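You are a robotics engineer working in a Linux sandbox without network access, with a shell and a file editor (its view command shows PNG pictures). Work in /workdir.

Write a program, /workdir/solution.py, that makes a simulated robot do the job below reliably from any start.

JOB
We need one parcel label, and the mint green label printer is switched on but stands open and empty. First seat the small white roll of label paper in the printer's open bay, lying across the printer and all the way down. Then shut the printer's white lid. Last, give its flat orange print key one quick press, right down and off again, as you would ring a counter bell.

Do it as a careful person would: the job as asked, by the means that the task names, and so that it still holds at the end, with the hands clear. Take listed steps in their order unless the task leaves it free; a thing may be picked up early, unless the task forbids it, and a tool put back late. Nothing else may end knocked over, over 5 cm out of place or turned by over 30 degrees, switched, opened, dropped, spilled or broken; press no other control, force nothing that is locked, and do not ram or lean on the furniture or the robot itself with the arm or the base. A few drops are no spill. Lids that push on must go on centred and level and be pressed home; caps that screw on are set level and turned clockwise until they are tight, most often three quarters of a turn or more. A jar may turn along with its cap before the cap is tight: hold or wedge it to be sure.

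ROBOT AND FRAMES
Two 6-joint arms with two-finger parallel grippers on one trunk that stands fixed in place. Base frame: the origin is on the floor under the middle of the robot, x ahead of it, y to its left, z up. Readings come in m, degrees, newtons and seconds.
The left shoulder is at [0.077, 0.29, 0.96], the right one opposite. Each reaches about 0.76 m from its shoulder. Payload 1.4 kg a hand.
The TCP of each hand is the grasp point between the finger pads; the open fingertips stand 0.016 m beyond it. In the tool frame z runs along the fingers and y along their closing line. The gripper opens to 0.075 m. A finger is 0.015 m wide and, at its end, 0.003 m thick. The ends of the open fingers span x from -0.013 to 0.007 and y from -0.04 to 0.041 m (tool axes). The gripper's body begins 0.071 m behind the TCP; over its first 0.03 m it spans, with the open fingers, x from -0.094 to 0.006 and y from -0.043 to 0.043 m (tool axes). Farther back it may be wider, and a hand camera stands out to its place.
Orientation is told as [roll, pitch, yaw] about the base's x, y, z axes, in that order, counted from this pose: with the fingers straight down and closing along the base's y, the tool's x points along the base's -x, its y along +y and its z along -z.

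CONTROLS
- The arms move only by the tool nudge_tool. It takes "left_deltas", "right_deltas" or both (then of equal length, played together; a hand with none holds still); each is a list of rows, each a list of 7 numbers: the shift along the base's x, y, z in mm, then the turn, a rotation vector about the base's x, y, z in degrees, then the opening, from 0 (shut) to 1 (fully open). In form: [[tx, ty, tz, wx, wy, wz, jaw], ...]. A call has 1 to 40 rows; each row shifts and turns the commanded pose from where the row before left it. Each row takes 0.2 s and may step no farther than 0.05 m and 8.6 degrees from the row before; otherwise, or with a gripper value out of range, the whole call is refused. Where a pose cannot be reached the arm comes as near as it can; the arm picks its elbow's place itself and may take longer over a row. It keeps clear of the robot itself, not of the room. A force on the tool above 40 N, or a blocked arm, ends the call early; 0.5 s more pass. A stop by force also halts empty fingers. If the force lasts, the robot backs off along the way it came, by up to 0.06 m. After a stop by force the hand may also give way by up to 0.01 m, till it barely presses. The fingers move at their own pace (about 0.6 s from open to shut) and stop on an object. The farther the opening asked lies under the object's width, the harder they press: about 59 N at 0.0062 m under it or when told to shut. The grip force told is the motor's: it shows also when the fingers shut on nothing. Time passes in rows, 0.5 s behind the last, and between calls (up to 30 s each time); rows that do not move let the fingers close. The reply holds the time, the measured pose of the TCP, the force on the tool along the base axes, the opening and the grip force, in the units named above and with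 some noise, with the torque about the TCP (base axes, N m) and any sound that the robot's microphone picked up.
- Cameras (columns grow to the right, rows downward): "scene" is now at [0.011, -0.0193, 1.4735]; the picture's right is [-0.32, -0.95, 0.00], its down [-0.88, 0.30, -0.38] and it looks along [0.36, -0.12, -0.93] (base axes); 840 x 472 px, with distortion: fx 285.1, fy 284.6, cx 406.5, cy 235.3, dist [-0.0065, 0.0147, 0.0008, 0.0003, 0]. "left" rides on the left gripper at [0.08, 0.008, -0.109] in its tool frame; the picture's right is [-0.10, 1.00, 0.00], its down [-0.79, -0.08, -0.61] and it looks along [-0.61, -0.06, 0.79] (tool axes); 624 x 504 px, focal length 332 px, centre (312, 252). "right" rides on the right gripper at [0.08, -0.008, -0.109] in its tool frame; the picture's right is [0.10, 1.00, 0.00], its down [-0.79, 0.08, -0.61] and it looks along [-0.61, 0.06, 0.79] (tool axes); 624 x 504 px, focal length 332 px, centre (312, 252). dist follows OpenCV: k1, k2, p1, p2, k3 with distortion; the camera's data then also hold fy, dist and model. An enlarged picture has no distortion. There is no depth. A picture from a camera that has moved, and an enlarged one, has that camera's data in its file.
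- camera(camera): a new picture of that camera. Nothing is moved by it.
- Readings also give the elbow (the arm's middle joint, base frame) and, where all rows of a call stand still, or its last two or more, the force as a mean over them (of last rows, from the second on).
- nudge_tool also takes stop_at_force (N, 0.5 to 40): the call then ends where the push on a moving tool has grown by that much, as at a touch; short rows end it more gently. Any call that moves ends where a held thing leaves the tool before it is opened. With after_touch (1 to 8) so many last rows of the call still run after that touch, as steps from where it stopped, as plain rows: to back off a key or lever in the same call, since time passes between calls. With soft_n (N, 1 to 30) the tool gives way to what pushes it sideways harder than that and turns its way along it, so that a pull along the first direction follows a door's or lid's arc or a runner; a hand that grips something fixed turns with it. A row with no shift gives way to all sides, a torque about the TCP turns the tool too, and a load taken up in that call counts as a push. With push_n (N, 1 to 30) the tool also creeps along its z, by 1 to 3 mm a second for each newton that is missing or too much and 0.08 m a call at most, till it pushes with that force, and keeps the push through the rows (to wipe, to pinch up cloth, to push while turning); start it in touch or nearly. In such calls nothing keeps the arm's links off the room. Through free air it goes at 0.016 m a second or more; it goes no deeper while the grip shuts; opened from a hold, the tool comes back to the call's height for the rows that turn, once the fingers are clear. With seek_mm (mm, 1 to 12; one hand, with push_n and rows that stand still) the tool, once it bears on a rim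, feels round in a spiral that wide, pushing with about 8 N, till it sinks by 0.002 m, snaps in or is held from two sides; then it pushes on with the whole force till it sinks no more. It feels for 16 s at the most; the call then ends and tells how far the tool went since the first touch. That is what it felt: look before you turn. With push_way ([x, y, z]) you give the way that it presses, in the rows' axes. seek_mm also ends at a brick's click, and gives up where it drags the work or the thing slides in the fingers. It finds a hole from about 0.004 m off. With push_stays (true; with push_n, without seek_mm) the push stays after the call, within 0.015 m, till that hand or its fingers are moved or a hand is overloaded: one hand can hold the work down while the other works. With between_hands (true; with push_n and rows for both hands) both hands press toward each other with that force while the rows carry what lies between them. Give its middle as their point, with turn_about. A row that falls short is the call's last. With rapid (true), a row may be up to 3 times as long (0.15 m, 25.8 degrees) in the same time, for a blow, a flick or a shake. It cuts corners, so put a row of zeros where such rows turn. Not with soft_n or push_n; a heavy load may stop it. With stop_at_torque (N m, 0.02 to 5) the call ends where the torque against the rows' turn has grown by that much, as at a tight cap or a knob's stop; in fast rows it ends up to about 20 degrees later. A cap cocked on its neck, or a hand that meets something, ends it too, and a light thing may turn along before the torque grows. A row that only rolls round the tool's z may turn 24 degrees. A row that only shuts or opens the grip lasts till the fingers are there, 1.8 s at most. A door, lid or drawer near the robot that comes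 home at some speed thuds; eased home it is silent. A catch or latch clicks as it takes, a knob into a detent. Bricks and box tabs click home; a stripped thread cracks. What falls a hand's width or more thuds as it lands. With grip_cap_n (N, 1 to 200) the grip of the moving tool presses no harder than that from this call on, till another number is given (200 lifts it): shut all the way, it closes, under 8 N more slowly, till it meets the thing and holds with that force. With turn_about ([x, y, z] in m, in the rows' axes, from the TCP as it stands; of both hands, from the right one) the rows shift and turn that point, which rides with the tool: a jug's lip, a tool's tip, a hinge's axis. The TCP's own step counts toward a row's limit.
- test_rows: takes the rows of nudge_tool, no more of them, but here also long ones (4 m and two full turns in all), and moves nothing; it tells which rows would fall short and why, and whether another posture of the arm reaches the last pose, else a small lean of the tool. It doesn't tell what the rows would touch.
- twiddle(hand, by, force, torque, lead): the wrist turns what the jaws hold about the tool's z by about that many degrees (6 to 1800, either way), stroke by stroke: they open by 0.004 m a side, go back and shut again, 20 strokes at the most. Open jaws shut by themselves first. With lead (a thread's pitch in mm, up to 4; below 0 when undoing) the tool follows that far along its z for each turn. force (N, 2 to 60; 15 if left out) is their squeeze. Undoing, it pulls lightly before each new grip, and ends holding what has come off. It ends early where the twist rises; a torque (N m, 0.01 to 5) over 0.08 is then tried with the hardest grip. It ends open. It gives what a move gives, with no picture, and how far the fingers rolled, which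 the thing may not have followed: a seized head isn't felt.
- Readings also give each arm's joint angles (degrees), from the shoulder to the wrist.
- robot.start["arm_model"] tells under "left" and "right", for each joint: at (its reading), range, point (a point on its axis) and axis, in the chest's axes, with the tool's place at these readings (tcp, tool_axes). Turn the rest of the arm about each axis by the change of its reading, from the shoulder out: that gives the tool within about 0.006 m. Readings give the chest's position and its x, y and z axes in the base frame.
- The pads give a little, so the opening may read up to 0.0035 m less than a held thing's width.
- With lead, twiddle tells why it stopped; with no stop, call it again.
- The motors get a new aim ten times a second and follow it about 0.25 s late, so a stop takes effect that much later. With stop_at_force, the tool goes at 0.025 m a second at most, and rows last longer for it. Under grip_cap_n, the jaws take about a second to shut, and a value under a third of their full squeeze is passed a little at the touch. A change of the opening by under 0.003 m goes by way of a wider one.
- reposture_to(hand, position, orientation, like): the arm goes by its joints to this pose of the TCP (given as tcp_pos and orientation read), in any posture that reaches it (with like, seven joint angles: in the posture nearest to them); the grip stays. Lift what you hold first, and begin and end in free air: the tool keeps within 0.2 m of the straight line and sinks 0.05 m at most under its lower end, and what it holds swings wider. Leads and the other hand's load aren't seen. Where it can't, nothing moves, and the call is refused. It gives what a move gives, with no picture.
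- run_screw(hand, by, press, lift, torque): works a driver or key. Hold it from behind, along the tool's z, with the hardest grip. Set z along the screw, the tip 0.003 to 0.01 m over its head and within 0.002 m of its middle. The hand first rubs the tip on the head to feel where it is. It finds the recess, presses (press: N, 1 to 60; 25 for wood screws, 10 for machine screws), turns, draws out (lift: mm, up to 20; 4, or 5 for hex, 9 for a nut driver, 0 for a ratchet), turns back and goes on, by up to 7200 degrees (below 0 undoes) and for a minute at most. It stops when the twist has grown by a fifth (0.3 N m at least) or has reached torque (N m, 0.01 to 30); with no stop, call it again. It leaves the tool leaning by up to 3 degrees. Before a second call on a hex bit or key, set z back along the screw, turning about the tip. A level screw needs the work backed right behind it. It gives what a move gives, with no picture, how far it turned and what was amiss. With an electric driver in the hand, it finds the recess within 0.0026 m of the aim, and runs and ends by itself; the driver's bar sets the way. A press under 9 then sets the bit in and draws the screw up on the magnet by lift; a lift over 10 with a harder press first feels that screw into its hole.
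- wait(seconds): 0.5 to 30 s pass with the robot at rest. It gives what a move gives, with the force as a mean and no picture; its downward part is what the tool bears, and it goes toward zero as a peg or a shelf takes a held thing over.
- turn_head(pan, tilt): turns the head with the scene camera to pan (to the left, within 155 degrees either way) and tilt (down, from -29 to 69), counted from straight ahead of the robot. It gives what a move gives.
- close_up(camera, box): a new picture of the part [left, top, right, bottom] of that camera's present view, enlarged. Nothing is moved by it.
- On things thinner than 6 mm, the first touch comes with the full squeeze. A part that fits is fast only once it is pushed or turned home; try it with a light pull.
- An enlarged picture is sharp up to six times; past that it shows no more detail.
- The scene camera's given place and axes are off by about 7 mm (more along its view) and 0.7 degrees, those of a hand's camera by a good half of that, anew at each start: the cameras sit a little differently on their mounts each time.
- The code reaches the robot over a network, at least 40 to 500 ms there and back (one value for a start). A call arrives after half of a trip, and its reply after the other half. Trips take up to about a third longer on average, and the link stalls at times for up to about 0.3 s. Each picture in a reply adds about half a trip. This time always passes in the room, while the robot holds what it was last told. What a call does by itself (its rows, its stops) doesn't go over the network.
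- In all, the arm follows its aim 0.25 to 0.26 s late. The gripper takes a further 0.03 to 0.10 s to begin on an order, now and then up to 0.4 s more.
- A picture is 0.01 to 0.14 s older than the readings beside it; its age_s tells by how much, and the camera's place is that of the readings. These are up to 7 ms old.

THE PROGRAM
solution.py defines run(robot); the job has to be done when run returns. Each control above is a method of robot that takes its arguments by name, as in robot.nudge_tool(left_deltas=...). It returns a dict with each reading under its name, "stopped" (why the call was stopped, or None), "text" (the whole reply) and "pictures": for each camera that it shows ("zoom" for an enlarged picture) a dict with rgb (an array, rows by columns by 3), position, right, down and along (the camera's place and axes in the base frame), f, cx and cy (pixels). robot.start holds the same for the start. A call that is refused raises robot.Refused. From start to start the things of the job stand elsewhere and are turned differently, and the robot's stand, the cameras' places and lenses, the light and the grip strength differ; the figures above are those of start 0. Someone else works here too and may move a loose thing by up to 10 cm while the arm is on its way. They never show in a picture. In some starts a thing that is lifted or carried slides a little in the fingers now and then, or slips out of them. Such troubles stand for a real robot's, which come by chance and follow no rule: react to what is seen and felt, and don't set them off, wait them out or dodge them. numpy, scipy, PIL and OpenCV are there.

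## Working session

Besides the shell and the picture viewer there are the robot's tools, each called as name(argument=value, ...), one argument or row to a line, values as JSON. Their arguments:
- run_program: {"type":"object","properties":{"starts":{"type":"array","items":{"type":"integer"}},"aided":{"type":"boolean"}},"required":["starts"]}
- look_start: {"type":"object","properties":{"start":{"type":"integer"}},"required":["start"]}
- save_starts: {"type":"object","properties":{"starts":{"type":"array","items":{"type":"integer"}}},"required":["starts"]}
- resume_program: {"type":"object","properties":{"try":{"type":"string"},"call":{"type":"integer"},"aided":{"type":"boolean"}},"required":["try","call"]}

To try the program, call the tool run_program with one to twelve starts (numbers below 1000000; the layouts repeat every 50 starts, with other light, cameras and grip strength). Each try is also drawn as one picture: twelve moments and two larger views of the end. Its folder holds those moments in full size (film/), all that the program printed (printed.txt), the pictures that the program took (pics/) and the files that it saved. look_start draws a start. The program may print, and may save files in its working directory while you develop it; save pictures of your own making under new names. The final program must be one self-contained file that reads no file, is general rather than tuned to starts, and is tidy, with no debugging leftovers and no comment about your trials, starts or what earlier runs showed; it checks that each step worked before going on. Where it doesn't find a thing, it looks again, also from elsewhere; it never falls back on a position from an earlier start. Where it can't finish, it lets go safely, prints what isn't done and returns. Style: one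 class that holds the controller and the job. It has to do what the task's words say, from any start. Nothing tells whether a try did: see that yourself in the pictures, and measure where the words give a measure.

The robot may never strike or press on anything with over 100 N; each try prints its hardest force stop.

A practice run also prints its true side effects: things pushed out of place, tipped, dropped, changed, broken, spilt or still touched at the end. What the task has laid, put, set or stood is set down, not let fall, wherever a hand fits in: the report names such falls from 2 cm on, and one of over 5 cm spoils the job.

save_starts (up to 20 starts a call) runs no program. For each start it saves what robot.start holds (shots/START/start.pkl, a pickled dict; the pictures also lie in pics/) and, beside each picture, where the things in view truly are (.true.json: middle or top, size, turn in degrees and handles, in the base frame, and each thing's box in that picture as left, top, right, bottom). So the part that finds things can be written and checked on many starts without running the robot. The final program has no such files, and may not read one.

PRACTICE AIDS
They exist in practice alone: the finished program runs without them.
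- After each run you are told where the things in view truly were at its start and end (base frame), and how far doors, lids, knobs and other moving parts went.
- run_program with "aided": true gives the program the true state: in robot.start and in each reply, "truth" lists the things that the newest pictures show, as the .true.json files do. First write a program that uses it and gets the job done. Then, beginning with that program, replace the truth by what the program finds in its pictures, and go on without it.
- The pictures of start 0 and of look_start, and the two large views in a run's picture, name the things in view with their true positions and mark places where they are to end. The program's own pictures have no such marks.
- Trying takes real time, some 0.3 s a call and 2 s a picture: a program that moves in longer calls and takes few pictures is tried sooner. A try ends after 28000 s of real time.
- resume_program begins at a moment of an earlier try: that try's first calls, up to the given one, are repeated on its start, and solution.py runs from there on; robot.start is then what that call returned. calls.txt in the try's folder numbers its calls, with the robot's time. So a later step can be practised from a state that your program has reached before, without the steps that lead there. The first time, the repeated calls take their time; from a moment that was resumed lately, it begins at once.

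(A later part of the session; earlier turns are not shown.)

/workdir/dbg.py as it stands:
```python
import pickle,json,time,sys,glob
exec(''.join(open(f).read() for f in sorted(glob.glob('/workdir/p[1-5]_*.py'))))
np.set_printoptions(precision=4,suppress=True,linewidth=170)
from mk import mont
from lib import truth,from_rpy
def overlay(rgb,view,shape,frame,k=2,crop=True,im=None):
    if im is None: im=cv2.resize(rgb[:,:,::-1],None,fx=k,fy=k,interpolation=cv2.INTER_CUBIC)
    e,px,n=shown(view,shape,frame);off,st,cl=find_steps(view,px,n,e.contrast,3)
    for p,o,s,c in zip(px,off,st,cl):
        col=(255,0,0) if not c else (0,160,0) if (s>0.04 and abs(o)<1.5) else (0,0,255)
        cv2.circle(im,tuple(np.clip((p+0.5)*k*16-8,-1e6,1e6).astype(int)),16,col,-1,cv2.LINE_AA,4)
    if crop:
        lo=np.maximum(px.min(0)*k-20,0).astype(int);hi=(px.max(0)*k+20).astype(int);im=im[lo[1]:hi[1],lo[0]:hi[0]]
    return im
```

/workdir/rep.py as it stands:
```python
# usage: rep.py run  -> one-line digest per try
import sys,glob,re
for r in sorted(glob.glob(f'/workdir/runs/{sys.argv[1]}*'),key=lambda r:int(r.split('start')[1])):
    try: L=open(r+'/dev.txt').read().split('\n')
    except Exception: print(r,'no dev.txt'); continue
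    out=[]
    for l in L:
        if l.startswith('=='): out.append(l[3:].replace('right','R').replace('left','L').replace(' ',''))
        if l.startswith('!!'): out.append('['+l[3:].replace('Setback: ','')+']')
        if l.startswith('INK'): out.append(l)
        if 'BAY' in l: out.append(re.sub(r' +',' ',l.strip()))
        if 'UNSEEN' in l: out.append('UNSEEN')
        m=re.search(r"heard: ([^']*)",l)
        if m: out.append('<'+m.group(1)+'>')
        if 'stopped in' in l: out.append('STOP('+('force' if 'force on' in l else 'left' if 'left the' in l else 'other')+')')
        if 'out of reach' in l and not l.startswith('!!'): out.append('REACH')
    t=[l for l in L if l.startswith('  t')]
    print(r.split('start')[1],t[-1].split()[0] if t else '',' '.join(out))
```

run_program(
  starts=[104,106,107,110,112,114,119,121,123,128,131,135],
  aided=true,
)

```text
start 104: the program ran to its end; ended at 332 s after 124 calls; force stops 0; side effects: none; picture: runs/037_start104/film.png
truly, at the start (base frame, m): thermal label roll middle [0.408, -0.094, 0.766], turned 9.0 degrees; printer roll bay top [0.443, 0.153, 0.762], turned 73.0 degrees; printer roll lid middle [0.393, 0.169, 0.846], turned to 105.0 degrees (shut 0.0, open 105.0); print key middle [0.525, 0.158, 0.813], slid to -0.0 (shut 0.0, open 0.002); printer power switch middle [0.499, 0.124, 0.813], slid to 0.012 (shut 0.0, open 0.012); label printer middle [0.499, 0.136, 0.779], turned 73.0 degrees
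truly, at the end (base frame, m): printer roll lid middle [0.439, 0.155, 0.821], turned to 26.9 degrees (shut 0.0, open 105.0); print key middle [0.525, 0.158, 0.814], slid to -0.0 (shut 0.0, open 0.002); printer power switch middle [0.499, 0.124, 0.813], slid to 0.012 (shut 0.0, open 0.012); label printer middle [0.5, 0.136, 0.779], turned 73.0 degrees
truly, parts that move: printer roll lid turns from 0 (shut) to 105 (open) degrees: 105 at the start, 26.4 to 105 on the way, 26.9 at the end; print key slides from 0 (shut) to 2 (open) mm: -0 at the start, -0 to -0 on the way, -0 at the end; printer power switch slides from 0 (shut) to 12 (open) mm: 12 at the start, 12 to 12 on the way, 12 at the end

start 106: the program ran to its end; ended at 644 s after 290 calls; force stops 0; side effects: none; picture: runs/037_start106/film.png
truly, at the start (base frame, m): thermal label roll middle [0.38, -0.166, 0.766], turned 90.0 degrees; printer roll bay top [0.525, 0.128, 0.762], turned 11.0 degrees; printer roll lid middle [0.515, 0.18, 0.846], turned to 105.0 degrees (shut 0.0, open 105.0); print key middle [0.567, 0.058, 0.813], slid to -0.0 (shut 0.0, open 0.002); printer power switch middle [0.525, 0.065, 0.813], slid to 0.012 (shut 0.0, open 0.012); label printer middle [0.536, 0.071, 0.779], turned 11.0 degrees
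truly, at the end (base frame, m): thermal label roll middle [0.534, 0.11, 0.791], turned -79.0 degrees; printer roll bay top [0.525, 0.128, 0.762], turned 11.0 degrees; printer roll lid middle [0.515, 0.18, 0.846], turned to 105.0 degrees (shut 0.0, open 105.0); print key middle [0.567, 0.058, 0.814], slid to -0.0 (shut 0.0, open 0.002)
truly, parts that move: printer roll lid turns from 0 (shut) to 105 (open) degrees: 105 at the start, 105 to 105 on the way, 105 at the end; print key slides from 0 (shut) to 2 (open) mm: -0 at the start, -0 to -0 on the way, -0 at the end; printer power switch slides from 0 (shut) to 12 (open) mm: 12 at the start, 12 to 12 on the way, 12 at the end; wax warmer switch slides from 0 (shut) to 12 (open) mm: 0 at the start, 0 to 0 on the way, 0 at the end

start 107: the program ran to its end; ended at 235 s after 103 calls; force stops 0; side effects: none; picture: runs/037_start107/film.png
truly, at the start (base frame, m): thermal label roll middle [0.482, -0.315, 0.766], turned -159.0 degrees; printer roll bay top [0.499, 0.018, 0.762], turned 34.0 degrees; printer roll lid middle [0.47, 0.063, 0.846], turned to 105.0 degrees (shut 0.0, open 105.0); print key middle [0.565, -0.03, 0.813], slid to -0.0 (shut 0.0, open 0.002); printer power switch middle [0.524, -0.04, 0.813], slid to 0.012 (shut 0.0, open 0.012); label printer middle [0.532, -0.03, 0.779], turned 34.0 degrees
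truly, at the end (base frame, m): thermal label roll middle [0.5, 0.019, 0.778], turned -146.0 degrees; printer roll bay top [0.499, 0.018, 0.762], turned 34.0 degrees; printer roll lid middle [0.498, 0.02, 0.802], turned to -0.0 degrees (shut 0.0, open 105.0); print key middle [0.565, -0.03, 0.814], slid to -0.0 (shut 0.0, open 0.002)
truly, parts that move: printer roll lid turns from 0 (shut) to 105 (open) degrees: 105 at the start, -0 to 105 on the way, -0 at the end; print key slides from 0 (shut) to 2 (open) mm: -0 at the start, -0 to -0 on the way, -0 at the end; printer power switch slides from 0 (shut) to 12 (open) mm: 12 at the start, 12 to 12 on the way, 12 at the end

start 110: the program ran to its end; ended at 188 s after 95 calls; force stops 0; side effects: none; picture: runs/037_start110/film.png
truly, at the start (base frame, m): thermal label roll middle [0.454, -0.162, 0.766], turned 30.0 degrees; printer roll bay top [0.397, -0.005, 0.762], turned 65.0 degrees; printer roll lid middle [0.349, 0.017, 0.846], turned to 105.0 degrees (shut 0.0, open 105.0); print key middle [0.479, -0.013, 0.813], slid to -0.0 (shut 0.0, open 0.002); printer power switch middle [0.448, -0.043, 0.813], slid to 0.012 (shut 0.0, open 0.012); label printer middle [0.45, -0.03, 0.779], turned 65.0 degrees
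truly, at the end (base frame, m): thermal label roll middle [0.397, -0.002, 0.778], turned 65.0 degrees; printer roll bay top [0.397, -0.005, 0.762], turned 65.0 degrees; printer roll lid middle [0.396, -0.005, 0.802], turned to -0.0 degrees (shut 0.0, open 105.0); print key middle [0.479, -0.013, 0.814], slid to -0.0 (shut 0.0, open 0.002)
truly, parts that move: printer roll lid turns from 0 (shut) to 105 (open) degrees: 105 at the start, -0 to 105 on the way, -0 at the end; print key slides from 0 (shut) to 2 (open) mm: -0 at the start, -0 to -0 on the way, -0 at the end; printer power switch slides from 0 (shut) to 12 (open) mm: 12 at the start, 12 to 12 on the way, 12 at the end

start 112: the program ran to its end; ended at 484 s after 215 calls; force stops 0; side effects: none; picture: runs/037_start112/film.png
truly, at the start (base frame, m): thermal label roll middle [0.523, -0.33, 0.766], turned 10.0 degrees; printer roll bay top [0.478, -0.09, 0.762], turned -158.0 degrees; printer roll lid middle [0.498, -0.139, 0.846], turned to 105.0 degrees (shut 0.0, open 105.0); print key middle [0.423, -0.029, 0.813], slid to -0.0 (shut 0.0, open 0.002); printer power switch middle [0.466, -0.028, 0.813], slid to 0.012 (shut 0.0, open 0.012); label printer middle [0.456, -0.036, 0.779], turned -158.0 degrees
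truly, at the end (base frame, m): thermal label roll middle [0.462, -0.074, 0.792], turned 22.0 degrees; printer roll bay top [0.478, -0.09, 0.762], turned -158.0 degrees; printer roll lid middle [0.498, -0.139, 0.846], turned to 105.0 degrees (shut 0.0, open 105.0); print key middle [0.423, -0.029, 0.814], slid to -0.0 (shut 0.0, open 0.002)
truly, parts that move: printer roll lid turns from 0 (shut) to 105 (open) degrees: 105 at the start, 105 to 105 on the way, 105 at the end; print key slides from 0 (shut) to 2 (open) mm: -0 at the start, -0 to -0 on the way, -0 at the end; printer power switch slides from 0 (shut) to 12 (open) mm: 12 at the start, 12 to 12 on the way, 12 at the end; wax warmer switch slides from 0 (shut) to 12 (open) mm: 0 at the start, 0 to 0 on the way, 0 at the end

start 114: the program ran to its end; ended at 155 s after 76 calls; force stops 0; side effects: none; picture: runs/037_start114/film.png
truly, at the start (base frame, m): thermal label roll middle [0.554, -0.279, 0.766], turned -70.0 degrees; printer roll bay top [0.47, 0.047, 0.762], turned -165.0 degrees; printer roll lid middle [0.484, -0.004, 0.846], turned to 105.0 degrees (shut 0.0, open 105.0); print key middle [0.423, 0.114, 0.813], slid to -0.0 (shut 0.0, open 0.002); printer power switch middle [0.466, 0.11, 0.813], slid to 0.012 (shut 0.0, open 0.012); label printer middle [0.455, 0.104, 0.779], turned -165.0 degrees
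truly, at the end (base frame, m): thermal label roll middle [0.47, 0.047, 0.778], turned -165.0 degrees; printer roll bay top [0.47, 0.047, 0.762], turned -165.0 degrees; printer roll lid middle [0.471, 0.046, 0.802], turned to -0.0 degrees (shut 0.0, open 105.0); print key middle [0.423, 0.114, 0.814], slid to -0.0 (shut 0.0, open 0.002); printer power switch middle [0.466, 0.11, 0.813], slid to 0.012 (shut 0.0, open 0.012); label printer middle [0.455, 0.104, 0.779], turned -165.0 degrees
truly, parts that move: printer roll lid turns from 0 (shut) to 105 (open) degrees: 105 at the start, -0 to 105 on the way, -0 at the end; print key slides from 0 (shut) to 2 (open) mm: -0 at the start, -0 to -0 on the way, -0 at the end; printer power switch slides from 0 (shut) to 12 (open) mm: 12 at the start, 12 to 12 on the way, 12 at the end

start 119: the program ran to its end; ended at 199 s after 100 calls; force stops 0; side effects: none; picture: runs/037_start119/film.png
truly, at the start (base frame, m): thermal label roll middle [0.44, -0.199, 0.766], turned -105.0 degrees; printer roll bay top [0.462, 0.102, 0.762], turned 51.0 degrees; printer roll lid middle [0.421, 0.135, 0.846], turned to 105.0 degrees (shut 0.0, open 105.0); print key middle [0.54, 0.076, 0.813], slid to -0.0 (shut 0.0, open 0.002); printer power switch middle [0.503, 0.054, 0.813], slid to 0.012 (shut 0.0, open 0.012); label printer middle [0.508, 0.065, 0.779], turned 51.0 degrees
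truly, at the end (base frame, m): printer roll bay top [0.462, 0.102, 0.762], turned 51.0 degrees; printer roll lid middle [0.461, 0.103, 0.802], turned to -0.0 degrees (shut 0.0, open 105.0); print key middle [0.54, 0.076, 0.814], slid to -0.0 (shut 0.0, open 0.002)
truly, parts that move: printer roll lid turns from 0 (shut) to 105 (open) degrees: 105 at the start, -0 to 105 on the way, -0 at the end; print key slides from 0 (shut) to 2 (open) mm: -0 at the start, -0 to -0 on the way, -0 at the end; printer power switch slides from 0 (shut) to 12 (open) mm: 12 at the start, 12 to 12 on the way, 12 at the end

start 121: the program ran to its end; ended at 147 s after 86 calls; force stops 0; side effects: none; picture: runs/037_start121/film.png
truly, at the start (base frame, m): thermal label roll middle [0.33, -0.219, 0.766], turned 28.0 degrees; printer roll lid middle [0.418, -0.004, 0.846], turned to 105.0 degrees (shut 0.0, open 105.0); print key middle [0.55, -0.016, 0.813], slid to -0.0 (shut 0.0, open 0.002); printer power switch middle [0.524, -0.049, 0.813], slid to 0.012 (shut 0.0, open 0.012); label printer middle [0.524, -0.037, 0.779], turned 73.0 degrees
truly, at the end (base frame, m): thermal label roll middle [0.467, -0.018, 0.778], turned -107.0 degrees; printer roll bay top [0.468, -0.02, 0.762], turned 73.0 degrees; printer roll lid middle [0.467, -0.019, 0.802], turned to -0.0 degrees (shut 0.0, open 105.0); print key middle [0.55, -0.016, 0.814], slid to -0.0 (shut 0.0, open 0.002)
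truly, parts that move: printer roll lid turns from 0 (shut) to 105 (open) degrees: 105 at the start, -0 to 105 on the way, -0 at the end; print key slides from 0 (shut) to 2 (open) mm: -0 at the start, -0 to -0 on the way, -0 at the end; printer power switch slides from 0 (shut) to 12 (open) mm: 12 at the start, 12 to 12 on the way, 12 at the end

start 123: the program ran to its end; ended at 207 s after 91 calls; force stops 0; side effects: none; picture: runs/037_start123/film.png
truly, at the start (base frame, m): thermal label roll middle [0.447, -0.152, 0.766], turned -67.0 degrees; printer roll bay top [0.503, 0.071, 0.762], turned -67.0 degrees; printer roll lid middle [0.551, 0.092, 0.846], turned to 105.0 degrees (shut 0.0, open 105.0); print key middle [0.442, 0.016, 0.813], slid to -0.0 (shut 0.0, open 0.002); printer power switch middle [0.441, 0.058, 0.813], slid to 0.012 (shut 0.0, open 0.012); label printer middle [0.449, 0.049, 0.779], turned -67.0 degrees
truly, at the end (base frame, m): thermal label roll middle [0.523, 0.078, 0.78], turned -67.0 degrees; printer roll bay top [0.503, 0.071, 0.762], turned -67.0 degrees; printer roll lid middle [0.551, 0.092, 0.846], turned to 105.0 degrees (shut 0.0, open 105.0); print key middle [0.442, 0.016, 0.814], slid to -0.0 (shut 0.0, open 0.002)
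truly, parts that move: printer roll lid turns from 0 (shut) to 105 (open) degrees: 105 at the start, 105 to 105 on the way, 105 at the end; print key slides from 0 (shut) to 2 (open) mm: -0 at the start, -0 to -0 on the way, -0 at the end; printer power switch slides from 0 (shut) to 12 (open) mm: 12 at the start, 12 to 12 on the way, 12 at the end

start 128: the program ran to its end; ended at 168 s after 77 calls; force stops 0; side effects: none; picture: runs/037_start128/film.png
truly, at the start (base frame, m): thermal label roll middle [0.481, -0.297, 0.766], turned -84.0 degrees; printer roll bay top [0.583, 0.014, 0.762], turned 21.0 degrees; printer roll lid middle [0.564, 0.063, 0.846], turned to 105.0 degrees (shut 0.0, open 105.0); print key middle [0.636, -0.048, 0.813], slid to -0.0 (shut 0.0, open 0.002); printer power switch middle [0.593, -0.048, 0.813], slid to 0.012 (shut 0.0, open 0.012); label printer middle [0.603, -0.041, 0.779], turned 21.0 degrees
truly, at the end (base frame, m): thermal label roll middle [0.584, 0.014, 0.778], turned -159.0 degrees; printer roll bay top [0.583, 0.014, 0.762], turned 21.0 degrees; printer roll lid middle [0.582, 0.015, 0.802], turned to -0.0 degrees (shut 0.0, open 105.0); print key middle [0.636, -0.048, 0.814], slid to -0.0 (shut 0.0, open 0.002)
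truly, parts that move: printer roll lid turns from 0 (shut) to 105 (open) degrees: 105 at the start, -0 to 105 on the way, -0 at the end; print key slides from 0 (shut) to 2 (open) mm: -0 at the start, -0 to -0 on the way, -0 at the end; printer power switch slides from 0 (shut) to 12 (open) mm: 12 at the start, 12 to 12 on the way, 12 at the end; wax warmer switch slides from 0 (shut) to 12 (open) mm: 0 at the start, 0 to 0 on the way, 0 at the end

start 131: the program ran to its end; ended at 158 s after 83 calls; force stops 0; side effects: none; picture: runs/037_start131/film.png
truly, at the start (base frame, m): thermal label roll middle [0.412, -0.227, 0.766], turned -177.0 degrees; printer roll bay top [0.546, -0.011, 0.762], turned 68.0 degrees; printer roll lid middle [0.497, 0.009, 0.846], turned to 105.0 degrees (shut 0.0, open 105.0); print key middle [0.628, -0.014, 0.813], slid to -0.0 (shut 0.0, open 0.002); printer power switch middle [0.599, -0.046, 0.813], slid to 0.012 (shut 0.0, open 0.012); label printer middle [0.601, -0.033, 0.779], turned 68.0 degrees
truly, at the end (base frame, m): thermal label roll middle [0.549, -0.009, 0.778], turned 68.0 degrees; printer roll lid middle [0.545, -0.011, 0.802], turned to -0.0 degrees (shut 0.0, open 105.0); print key middle [0.628, -0.014, 0.814], slid to -0.0 (shut 0.0, open 0.002)
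truly, parts that move: printer roll lid turns from 0 (shut) to 105 (open) degrees: 105 at the start, -0 to 105 on the way, -0 at the end; print key slides from 0 (shut) to 2 (open) mm: -0 at the start, -0 to -0 on the way, -0 at the end; printer power switch slides from 0 (shut) to 12 (open) mm: 12 at the start, 12 to 12 on the way, 12 at the end; wax warmer switch slides from 0 (shut) to 12 (open) mm: 0 at the start, 0 to 0 on the way, 0 at the end

start 135: the program ran to its end; ended at 168 s after 78 calls; force stops 0; side effects: none; picture: runs/037_start135/film.png
truly, at the start (base frame, m): thermal label roll middle [0.436, -0.171, 0.766], turned -77.0 degrees; printer roll bay top [0.468, 0.093, 0.762], turned 38.0 degrees; printer roll lid middle [0.436, 0.135, 0.846], turned to 105.0 degrees (shut 0.0, open 105.0); print key middle [0.538, 0.05, 0.813], slid to -0.0 (shut 0.0, open 0.002); printer power switch middle [0.497, 0.037, 0.813], slid to 0.012 (shut 0.0, open 0.012); label printer middle [0.504, 0.047, 0.779], turned 38.0 degrees
truly, at the end (base frame, m): printer roll bay top [0.468, 0.093, 0.762], turned 38.0 degrees; printer roll lid middle [0.468, 0.094, 0.802], turned to -0.0 degrees (shut 0.0, open 105.0); print key middle [0.538, 0.05, 0.814], slid to -0.0 (shut 0.0, open 0.002)
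truly, parts that move: printer roll lid turns from 0 (shut) to 105 (open) degrees: 105 at the start, -0 to 105 on the way, -0 at the end; print key slides from 0 (shut) to 2 (open) mm: -0 at the start, -0 to -0 on the way, -0 at the end; printer power switch slides from 0 (shut) to 12 (open) mm: 12 at the start, 12 to 12 on the way, 12 at the end
```

```bash
cd /workdir; python3 rep.py 037 | cut -c1-700
```

```text
104 t332.2 pickL25 seatL [DROP at [  1.4 -12.5 117.3]] [dropped.] [LIES true [ 0.8  7.6 40. ] -1] peer_at BAY [-0.8 -3. 27.9] [-0.6 -2.3] True true [ 0.8 7.6 40. ] shut_lid shut_lid shut_lid shut_lid shut_lid shut_lid shut_lid shut_lid [Not done: press the print key.]
106 t627.1 pickL30 seatL [DROP at [ 29.7 -23.8 138.9]] [dropped.] [LIES true [19.4  5.4 41. ] 0] peer_at peer_at peer_at peer_at [the roll is not to be seen.] peer_at peer_at peer_at peer_at [the roll is not to be seen.] peer_at peer_at peer_at peer_at [the roll is not to be seen.] peer_at peer_at peer_at peer_at [the roll is not to be seen.] peer_at peer_at peer_at peer_at [the roll is not to be seen.] peer_at peer_at peer_at peer_at [the roll is not to be seen.] peer_at peer_at peer_at peer_at [the roll is not to be seen.] peer_at peer_at peer_at peer_at [the roll is not to be seen.] peer_at peer_at peer_at peer_at [the roll is not to be seen.] [Not done: seat the roll.] [Not done: shut th
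107 t235.1 pickR25 seatR [DROP at [  1.5 -11.9 140. ]] [dropped.] [LIES  -88] BAY [-0. -9.9 41.6] [ -1.4 -37.1] False pickR25 BAY [ 0.5 -9.6 41.4] [ -1.6 -37. ] False BAY [ 0.2 -9.8 41.9] [ -1.8 -35.9] False lay_downR25 pickR20 seatR BAY [-0.3 0.8 27.9] [-0.1 -0.2] True true [-0.3 1.4 28. ] shut_lid <click> tap_key <click> INK True
110 t187.9 pickR10 seatR [DROP at [ 65.4 -42.3 122.1]] [dropped.] [LIES true [  86.5 -239.9   16. ] -10] pickR5 seatR STOP(left) [the arm was stopped on its way.] pickR0 seatR BAY [-1.7 1. 31.5] [-1.1 -0.6] True true [-1.3 2.7 28. ] shut_lid <click> tap_key <click> INK True
112 t479.4 pickR10 seatR [DROP at [-42.6  47.7 200.5]] <thud> [dropped.] [LIES  -90] peer_at peer_at peer_at peer_at [the roll is not to be seen.] peer_at peer_at peer_at peer_at [the roll is not to be seen.] peer_at peer_at peer_at peer_at [the roll is not to be seen.] peer_at peer_at peer_at peer_at [the roll is not to be seen.] peer_at peer_at peer_at peer_at [the roll is not to be seen.] peer_at peer_at peer_at peer_at [the roll is not to be seen.] peer_at peer_at peer_at peer_at [the roll is not to be seen.] peer_at peer_at peer_at peer_at [the roll is not to be seen.] peer_at peer_at peer_at peer_at [the roll is not to be seen.] [Not done: seat the roll.] [Not done: shut the lid.] [Not
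114 t155.2 pickR20 seatR [DROP at [-46.4  52.6 208.6]] <thud> [dropped.] [LIES true [-118.7  136.4   16. ] 71] pickL15 seatL BAY [-0.7 -0.7 27.3] [ 0.2 -0.6] True true [ 0. 0. 28.] shut_lid <click> tap_key <click> INK True
119 t199.4 pickR25 lay_downL0 pickL0 seatL [DROP at [ -0.1 -64.1 157.5]] [dropped.] [LIES true [  14.6 -192.8   16. ] -4] pickL5 seatL BAY [-0.2 -0.1 28.6] [-1.2 -2.3] True true [-0.6 0.8 28. ] shut_lid <click> tap_key <click> INK True
121 t147.4 pickR15 seatR [DROP at [  5.3 -62.6 110.2]] [dropped.] [LIES  -75] pickR10 seatR BAY [-2.1 -0.3 29.4] [-0.1 -0.4] True true [-1.5 1.6 28. ] shut_lid <click> tap_key <click> INK True
123 t134.5 pickR10 lay_downL10 pickL15 [the roll is not where it was.] pickL15 [the roll is not where it was.] pickL10 seatL [DROP at [ 24.8  -9.4 121.4]] [dropped.] [LIES true [-21.1   1.4  30. ] 90] BAY [-21.3 0.3 30.6] [-2.9 -4.3] False true [-21.1 1.4 30. ] pickL10 [the roll cannot be grasped where it lies.] BAY [-21.2 0.3 30.6] [-2.9 -4.3] False true [-21.1 1.4 30. ] pickL10 [the roll cannot be grasped where it lies.] BAY [-21.3 0.4 30.5] [-2.8 -4.2] False true [-21.1 1.4 30. ] pickL10 [the roll cannot be grasped where it lies.] BAY [-21.2 0.3 30.6] [-2.9 -4.3] False true [-21.1 1.4 30. ] pickL10 [the roll cannot be grasped where it lies.] BAY [-21.3 0.3 30.5] [-2.9 -4.2] False true [-2
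128 t167.5 pickR35 seatR [DROP at [ 64.8 -54.6 132.1]] [dropped.] [LIES true [ 35.3 -95.   16. ] -106] pickR35 seatR BAY [ 0.2 0.8 27.9] [-0.4 0.2] True true [ 0.4 0.9 28. ] shut_lid <click> tap_key <click> INK True
131 t158.4 pickR35 seatR [DROP at [ 18.  -58.5 118.2]] [dropped.] [LIES true [  -4.1 -107.3   16. ] 77] pickR35 seatR BAY [ 1.3 3.1 27.8] [-0.2 -0.2] True true [ 1.1 2.6 28. ] shut_lid <click> tap_key <click> INK True
135 t168.2 pickR25 seatR [DROP at [ 66.  -61.8 131.7]] [dropped.] [LIES true [  82.5 -115.3   16. ] 103] pickL0 seatL BAY [-1.6 -1.8 28.8] [-0.1 5.8] True true [-1.4 -0.2 28. ] shut_lid <click> tap_key <click> INK True
```

```bash
cd /workdir && cat lv.py; for s in 104 106 112; do echo "## $s"; grep -A14 LIES runs/037_start$s/dev.txt | grep "^view" | cut -c1-160; done
```

```text
# usage: lv.py run [view indices] -> v/lv.png
from dbg import *
run=glob.glob(f'/workdir/runs/{sys.argv[1]}*')[0]
L=pickle.load(open(run+'/log.pkl','rb'))
views=[]
for l in L:
    if l['kind']=='view': views.append((l,[]))
    elif views and l['kind'] in('printer','roll','grip','seated','head printer','head roll'): views[-1][1].append(l)
def getview(l):
    rgb=cv2.imdecode(l['rgb'],1).astype(np.float32)
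    return View(l['camera'],l['focal'],l['centre'],rgb,features(rgb),cv2.imdecode(l['clear'],0))
if __name__=='__main__':
    idx=[int(a) for a in sys.argv[2].split(',')] if len(sys.argv)>2 else range(len(views))
    k=float(sys.argv[3]) if len(sys.argv)>3 else 1
    ims=[]
    for i in idx:
        l,fs=views[i];v=getview(l);rgb=v.rgb.astype(np.uint8)
        im=cv2.resize(rgb[:,:,::-1],None,fx=k,fy=k,interpolation=cv2.INTER_CUBIC)
        for f in fs:
            if f['kind'].endswith('printer'): overlay(rgb,v,printer_shape(f.get('lid',l['lid'])),f['pose'],k,False,im)
            if f['kind'] in('roll','head roll'): overlay(rgb,v,roll_on_desk,f['pose'],k,False,im)
            if f['kind']=='seated': overlay(rgb,v,roll_by_printer(f['printer'],l['lid']),f['pose'],k,False,im)
            if f['kind']=='grip': overlay(rgb,v._replace(clear=np.ones_like(v.clear)),roll_anywhere,l['tool']@f['pose'],k,False,im)
        cv2.putText(im,str(i),(5,20),0,0.7,(0,255,255),2);ims.append(im)
    mont(ims,min(3,len(ims)) if k<=1 else min(2,len(ims)),'/workdir/v/lv.png')
## 104
view 8 zoom  <0.37/42>
view 9 zoom  <0.59/36>
view 10 left 0.99 printer [448.  151.3 749.5] y-18.3 [1.7 0.6] tip [ -5.5  43.5 180. ] <0.73/57>
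view 11 head 
view 12 zoom  <0.86/585> head printer [456.9 150.5 750.2] y-16.5 [0. 0.] lid 105.0
view 13 left 0.99 <0.77/501> printer [446.8 148.5 747.8] y-18.3 [1.6 0. ] tip [ 32.2   4.4 131.4]
## 106
view 8 zoom  <0.28/32>
view 9 zoom  <0.59/48>
view 10 left 0.97 <0.81/440> printer [532.6 118.  754.5] y-81.1 [0.8 2.5] tip [  9.7 -18.3 141.3] <0.70/56>
view 11 left 0.97 printer [531.8 121.4 754.6] y-80.6 [0.3 2.8] tip [ 33.8  55.9 117. ] <0.69/27>
view 12 left 0.99 <0.84/274> printer [530.8 132.5 745.6] y-81.1 [-1.   3.5] tip [-103.5   51.8  149.6]
## 112
view 8 zoom  <0.66/50>
view 9 right 0.97 <0.80/415> printer [ 479.  -102.   748.6] y111.8 [-1.  2.] tip [ 31.8   7.5 112.9] <0.57/64> <0.53/23>
view 10 right 0.97 printer [478.2 -98.5 749.4] y111.8 [-0.7  2.1] tip [ -1.6 -57.7 115.7] <0.38/33> <0.75/27>
view 11 left 1.0 printer [483.  -97.8 758.1] y113.7 [-2.3  0.3] tip [109.3 -97.9  82.7]
```

```bash
cd /workdir; ls; wc -l p[1-6]_*.py; cat p5_plan.py
```

```text
ba.py
bak
dbg.py
desk.py
dims.py
e1.py
e10.py
e11.py
e12.py
e2.py
e3.py
e4.py
e5.py
e6.py
e7.py
e8.py
e9.py
ex_common.py
fd.pkl
fing.py
fing2.py
fits.pkl
fr.py
fr2.py
g1.py
g2.py
g3.py
g4.py
g5.py
h1.py
h10.py
h11.py
h12.py
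h13.py
h2.py
h3.py
h4.py
h5.py
h6.py
h7.py
h8.pkl
h8.py
h8.txt
h9.py
i1.py
i2.py
i3.py
i4.py
j1.py
k0.py
k1.py
lib.py
lv.py
mk.py
mkdev.sh
mont.py
p1_geo.py
p2_shapes.py
p3_vision.py
p4_arm.py
p5_plan.py
p6_job.py
p9_dev.py
pics
rep.py
rs.py
runs
shots
solution.py
start0
t1.py
t2.py
t3.py
t4.py
t5.py
t6.py
tab.py
v
x1.py
x2.py
x3.py
   74 p1_geo.py
  131 p2_shapes.py
  346 p3_vision.py
  151 p4_arm.py
  241 p5_plan.py
  532 p6_job.py
 1475 total
# ---------------------------------------------------------------- grasps

Plan = namedtuple("Plan", "cost hand pose grip", defaults=(np.inf, None, None, None))  # grip: the roll in the tool's frame
SEAT = np.array([0, 0, 0.012 + ROLL_RADIUS])
GUIDE_TOP = 0.036
ENTRY = 0.017  # how far above its seat the roll is well in between the guides
PICK_PLAY, BAY_PLAY, RELEASE_PLAY = 0.02, 0.011, 0.006  # by how much the fingers open wider than the roll
PICK_LOOKS, SEAT_LOOKS = (0.085, 0.035), (0.062, 0.029)  # how far above its goal the hand stops to look
TAP_LOOKS = (0.04, 0.012)
LIFT = 0.04  # how far the hand rises straight up from its work
PUSH_START = 0.04  # how far above the start of its sweep the hand arrives
KEY, TRAY = np.array([77, 28, 67.4]) * MM, np.array([134, 0, 5]) * MM


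def resting_poses():
    """Ways in which the roll may lie in the bay: seated, beside its seat, on one guide, or askew on the rails."""
    rows = [(0, 0, 28, yaw, 0) for yaw in (90, 84, 96)]
    rows += [(x, 0, 30, yaw, 0) for x in (-21, -13, 13, 21) for yaw in (82, 98)]
    rows += [(x, side * y, z, 90, side * tilt) for x in (-10, 0, 10) for side in (1, -1)
             for y, z, tilt in ((3, 39, 29), (10, 42, 36))]
    rows += [(0, y, 30.5, yaw, 0) for y in (-8, 0, 8) for yaw in (-40, -20, 0, 20, 40)]
    table = np.array(rows, float)
    return pose(table[:, :3] * MM, turn(Z, table[:, 3]) @ turn(-Y, table[:, 4]))


RESTING_POSES = resting_poses()


def is_seated(roll):
    return (np.abs(roll[:3, 3] - SEAT) < (0.007, 0.007, 0.005)).all() and abs(roll[1, 0]) > np.cos(np.radians(12))


def grips_across(slant):
    """Grips on the roll's mantle, the fingers slanted along it; above 0 the camera's side is the lower one."""
    depth = np.array([0.0105, 0.008, 0.006]) - 0.0055 * abs(np.sin(np.radians(slant)))
    along = depth * np.tan(np.radians(22 - slant))
    return pose(FINGERTIP, turn(Y, slant)) @ pose(-np.outer(along, X) - np.outer(depth, Z))


def grips_by_ends():
    return pose(FINGERTIP + 0.002 * X + np.outer((0.002, 0.005, 0.008), Z), turn(Z, 90))


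# The styles of holding the roll, the handiest first, each with its grips from the deepest to the shallowest.
GRIPS = {style: grips_by_ends() if style == "ends" else grips_across(style)
         for style in (10, 5, 15, 0, 20, "ends", 25, 30, -10, 35, 40, 45, -20)}


def by_ends(grip):
    return abs(grip[1, 0]) > 0.7


def width(grip):
    return 2 * (ROLL_HALF_LENGTH if by_ends(grip) else ROLL_RADIUS)


def leans(grip, count):
    """A spread of the angles by which the hand may lean round the roll's axis."""
    return np.linspace(-1, 1, count) * (56 if by_ends(grip) else 28)


def backed(tools, distances):
    """The tool's poses drawn back along the fingers."""
    return tools[..., None, :, :] @ pose(-np.multiply.outer(distances, Z))


def lifted(tools, heights, up=Z):
    return shifted(tools[..., None, :, :], np.multiply.outer(heights, up))


def lying(frame, up):
    """The frame turned as little as needed for its x to lie square to up, with its z against up."""
    x = unit(frame[:3, 0] - up * (frame[:3, 0] @ up))
    return pose(frame[:3, 3], np.column_stack([x, np.cross(x, up), -up]))


def in_bay(roll, printer):
    return np.linalg.norm((inverse(printer) @ roll)[:2, 3]) < 0.045


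def pick_opening(grip, roll, printer):
    return width(grip) + (BAY_PLAY if in_bay(roll, printer) else PICK_PLAY)


def plan_pick(hand, style, roll, printer, lid, like=None, limit=40):
    """The tool's pose for taking the roll in this style from where it lies, turned about like a given pose."""
    deepest = GRIPS[style][0]
    flip, lean, rank = combinations((0, 180), leans(deepest, 15), range(len(GRIPS[style])))
    roll, grips = lying(roll, printer[:3, 2]), GRIPS[style][rank]
    tools = roll @ pose(rotation=turn(Z, flip) @ turn(X, lean)) @ inverse(grips)
    ways = backed(tools, np.r_[0, PICK_LOOKS])
    costs = strain(hand, np.concatenate([ways, lifted(tools, [LIFT])], 1)) + 1.2 * rank
    if like is not None:
        costs += (np.linalg.norm(turn_vector(tools[:, :3, :3] @ like[:3, :3].T), axis=1) / 12) ** 2
    if costs.min() > limit:
        return Plan()
    points, boxes = hand_points(pick_opening(deepest, roll, printer)), printer_boxes(lid)
    over_desk = ROLL_RADIUS - (carry(tools, points) - roll[:3, 3]).dot(roll[:3, 2]).max(-1)
    best, cost = cheapest(costs + tightness(over_desk, -0.002, 0.0045), lambda chosen: tightness(
        clearance(ways[chosen], points, printer, boxes)[0].min(-1), 0.001, 0.02), limit)
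    return Plan() if best is None else Plan(cost, hand, tools[best], grips[best])


def plan_laying(hand, grip, spots, taker, style, printer, lid, limit=40):
    """The roll's pose on one of the spots of the desk, where the taker can grasp it in this style."""
    spot, yaw, lean = combinations(range(len(spots)), np.arange(0, 360, 20), 0.8 * leans(grip, 5))
    rolls = pose(spots[spot] + ROLL_RADIUS * Z, turn(Z, yaw) @ DOWN @ turn(X, lean))
    ways = backed(rolls @ inverse(grip), np.r_[0, PICK_LOOKS])
    flip, lean = combinations((0, 180), 0.6 * leans(GRIPS[style][0], 3))
    takes = rolls[2::5, None] @ pose(rotation=turn(Z, flip) @ turn(X, lean)) @ inverse(GRIPS[style][0])
    farther = shifted(takes, -0.02 * inward(taker, takes))
    costs = strain(hand, ways) + np.repeat(strain(taker, backed(farther, np.r_[0, PICK_LOOKS])).min(1), 5)
    points, boxes = hand_points(width(grip) + PICK_PLAY), printer_boxes(lid)

    def trouble(chosen):
        from_printer, from_desk = clearance(ways[chosen[0]], points, printer, boxes)
        taking = plan_pick(taker, style, rolls[chosen[0]], printer, lid).cost
        return np.array([tightness(from_printer.min(), 0.015, 0.035) + tightness(from_desk[0], -0.002, 0.0045) + taking / 2])

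    best, cost = cheapest(costs, trouble, limit, batch=1, patience=150)
    return Plan() if best is None else Plan(cost, hand, rolls[best], grip)


def plan_seating(hand, grip, printer, limit=40):
    """Where in the printer's frame the roll is let go: on the bay's floor, or as little above it as can be."""
    flip, lean, height = combinations((90, -90), np.arange(-12, 61, 3), np.arange(0, 0.019, 0.002))
    rolls = pose(SEAT + np.outer(height, Z), turn(Y, lean) @ turn(Z, flip) @ DOWN)
    tools = printer @ rolls @ inverse(grip)
    ways = lifted(tools, np.r_[0, SEAT_LOOKS], printer[:3, 2])
    points, boxes = hand_points(width(grip) + RELEASE_PLAY), printer_boxes(LID_OPEN, backing=0.04)
    ends = points[:, 2] > 0.004
    costs = strain(hand, ways) + height / 0.005 + (height / 0.012) ** 2
    if by_ends(grip):  # the fingers do not fit in between the guides
        costs[carry(rolls @ inverse(grip), points[ends])[..., 2].min(1) < GUIDE_TOP + 0.003] = np.inf
    else:  # a roll that is let go in the air runs off the lower finger
        costs += (height * np.sin(np.radians(lean)) / 0.001) ** 2
    best, cost = cheapest(costs, lambda chosen: tightness(
        np.minimum(*clearance(tools[chosen], points[~ends], printer, boxes)), 0, 0.006), limit)
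    return Plan() if best is None else Plan(cost, hand, rolls[best], grip)


def leanings(hand, point):
    """A spread of the tool's orientations for work at this point."""
    out = point - arm_base(hand)
    pitch, sideways, roll = combinations(np.arange(0, 81, 8), (-30, -15, 0, 15, 30), np.arange(-105, 106, 15))
    return turn(Z, np.degrees(np.arctan2(out[1], out[0]))) @ turn(Y, -pitch) @ turn(X, sideways) @ turn(Z, roll) @ DOWN


def tip_at(points, rotations):
    return pose(points, rotations) @ pose(-FINGERTIP)


def lid_limit(points, margin=0.0):
    """The widest angle of the lid that these points in the printer's frame leave room for."""
    x, y, z = np.moveaxis(points - HINGE, -1, 0)
    reach, angle, limit = np.hypot(x, z), np.degrees(np.arctan2(z, x)), 180.0
    angle = np.where(angle < -90, angle + 360, angle)
    for near, far, _, half_width, _, height in np.array([box[:6] for box in LID_BOXES]) * MM:
        swept = (reach > near - margin) & (reach < far + margin) & (np.abs(y) < half_width + margin)
        lead = np.degrees(np.arcsin(np.minimum((height + margin) / (reach + 1e-9), 1)))
        limit = np.minimum(limit, np.where(swept, angle - lead, 180).min(-1))
    return limit


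def plan_push(hand, printer, lid, goal, limit=40):
    """The poses, in the printer's frame, by which the shut fingers sweep the lid from its angle down to the goal."""
    rotations = printer[:3, :3].T @ leanings(hand, carry(printer @ lid_frame(lid), 0.06 * X[None])[0])
    which, across, radius, lead = combinations(range(len(rotations)), (-0.04, -0.03, 0.03, 0.04), (0.06, 0.068), (14, 24, 36))
    angles = np.linspace(lid + lead, goal, 7, axis=1)
    tips = carry(lid_frame(angles), (np.outer(radius, X) + np.outer(across, Y))[:, None, None])[:, :, 0]
    ways = tip_at(tips, rotations[which, None])
    ways = np.concatenate([shifted(ways[:, :1], PUSH_START * Z), ways], 1)
    costs = strain(hand, printer @ ways) + (radius - 0.06) / 0.008 + (np.abs(across) - 0.03) / 0.01 + lead / 40
    points, body = hand_points(0), printer_boxes(None)
    fingers = points[:, 2] > -0.05

    def trouble(index):
        local = carry(ways[index], points)
        pushed = lid_limit(local[1:, fingers]).clip(0, lid)
        jerky = np.diff(pushed) < 2.2 * np.diff(angles[index])
        if jerky.any() or (lid_limit(local[1:, ~fingers], 0.01) < pushed).any():
            return np.inf
        return tightness(np.min(clearance(ways[index, -3:], points[points[:, 2] < 0.01], pose(), body)), 0.003, 0.012)

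    def troubles(chosen):
        free = lid_limit(carry(ways[chosen, :2], points[fingers]), 0.006).min(1) > lid
        return np.array([trouble(index) if behind else np.inf for index, behind in zip(chosen, free)])

    best, cost = cheapest(costs, troubles, limit)
    return Plan() if best is None else Plan(cost, hand, ways[best])


def plan_tap(hand, printer, limit=40):
    """The tool's pose, in the printer's frame, with the ends of the shut fingers on the print key.

    The fingers lean, so that the wrist gives way and cushions the key's stop; an upright hand bounces off it.
    """
    rotations = printer[:3, :3].T @ leanings(hand, carry(printer, KEY[None])[0])
    points = hand_points(0)
    ends = carry(pose(rotation=rotations), points[points[:, 2] > 0.012])
    weights = np.exp((ends[..., 2:].min(1, keepdims=True) - ends[..., 2:]) / 0.001)
    tools = pose(KEY - (weights * ends).sum(1) / weights.sum(1), rotations)
    cushion = np.linalg.norm(levers(hand, printer @ tools)[:, 3:], axis=1)
    costs = strain(hand, printer @ lifted(tools, np.r_[-0.01, TAP_LOOKS])) + tightness(cushion, 0.07, 0.14)
    best, cost = cheapest(costs, lambda chosen: tightness(np.minimum(
        *clearance(tools[chosen], points[points[:, 2] < 0], pose(), printer_boxes(0))), 0.004, 0.014), limit)
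    return Plan() if best is None else Plan(cost, hand, tools[best])


def plan_look(hand, point, printer, lid, limit=40):
    """The tool's pose from which its camera looks steeply down on the point."""
    rotations = leanings(hand, point)
    which, distance = combinations(range(len(rotations)), (0.11, 0.14, 0.17))
    tools = pose(point, rotations[which]) @ pose(-np.outer(distance, Z))
    sight = unit(point - carry(tools, HAND_CAMERA[None])[:, 0])
    costs = strain(hand, tools[:, None]) + (np.degrees(np.arccos(-sight[:, 2])) / 10) ** 2 + distance / 0.05
    points, boxes = hand_points(FULL_OPENING), printer_boxes(lid)
    best, cost = cheapest(costs, lambda chosen: tightness(
        np.minimum(*clearance(tools[chosen], points, printer, boxes)), 0.028, 0.04), limit)
    return Plan() if best is None else Plan(cost, hand, tools[best])


def standoff(hand, tool, points, printer, lid):
    """A pose near this one from which the hand can look at the printer without coming close to it."""
    back, up, nearer = combinations(np.arange(0, 0.19, 0.03), np.arange(0, 0.13, 0.03), np.arange(0, 0.1, 0.03))
    wished = shifted(backed(tool, back), np.outer(up, Z) + np.outer(nearer, inward(hand, tool)))
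    joints = np.clip(joints_for(hand, wished), JOINT_LOW + 3, JOINT_HIGH - 3)
    tools, boxes = tool_at(hand, joints), printer_boxes(lid)
    costs = np.linalg.norm(tools[:, :3, 3] - tool[:3, 3], axis=1) + nearer / 2 + 0.02 * stretch(joints)
    return tools[cheapest(costs, lambda chosen: 6 * np.maximum(
        0.038 - np.minimum(*clearance(tools[chosen], points, printer, boxes)), 0))[0]]


def best_plan(planner, handicaps, *arguments, limit=40):
    """The cheapest of the plans that the planner makes for the hands. handicaps: what each hand costs on top."""
    best = Plan()
    for hand, handicap in handicaps.items():
        plan = planner(hand, *arguments, limit=min(best.cost - handicap, limit))
        best = min(best, plan._replace(cost=plan.cost + handicap), key=lambda plan: plan.cost)
    return best
```

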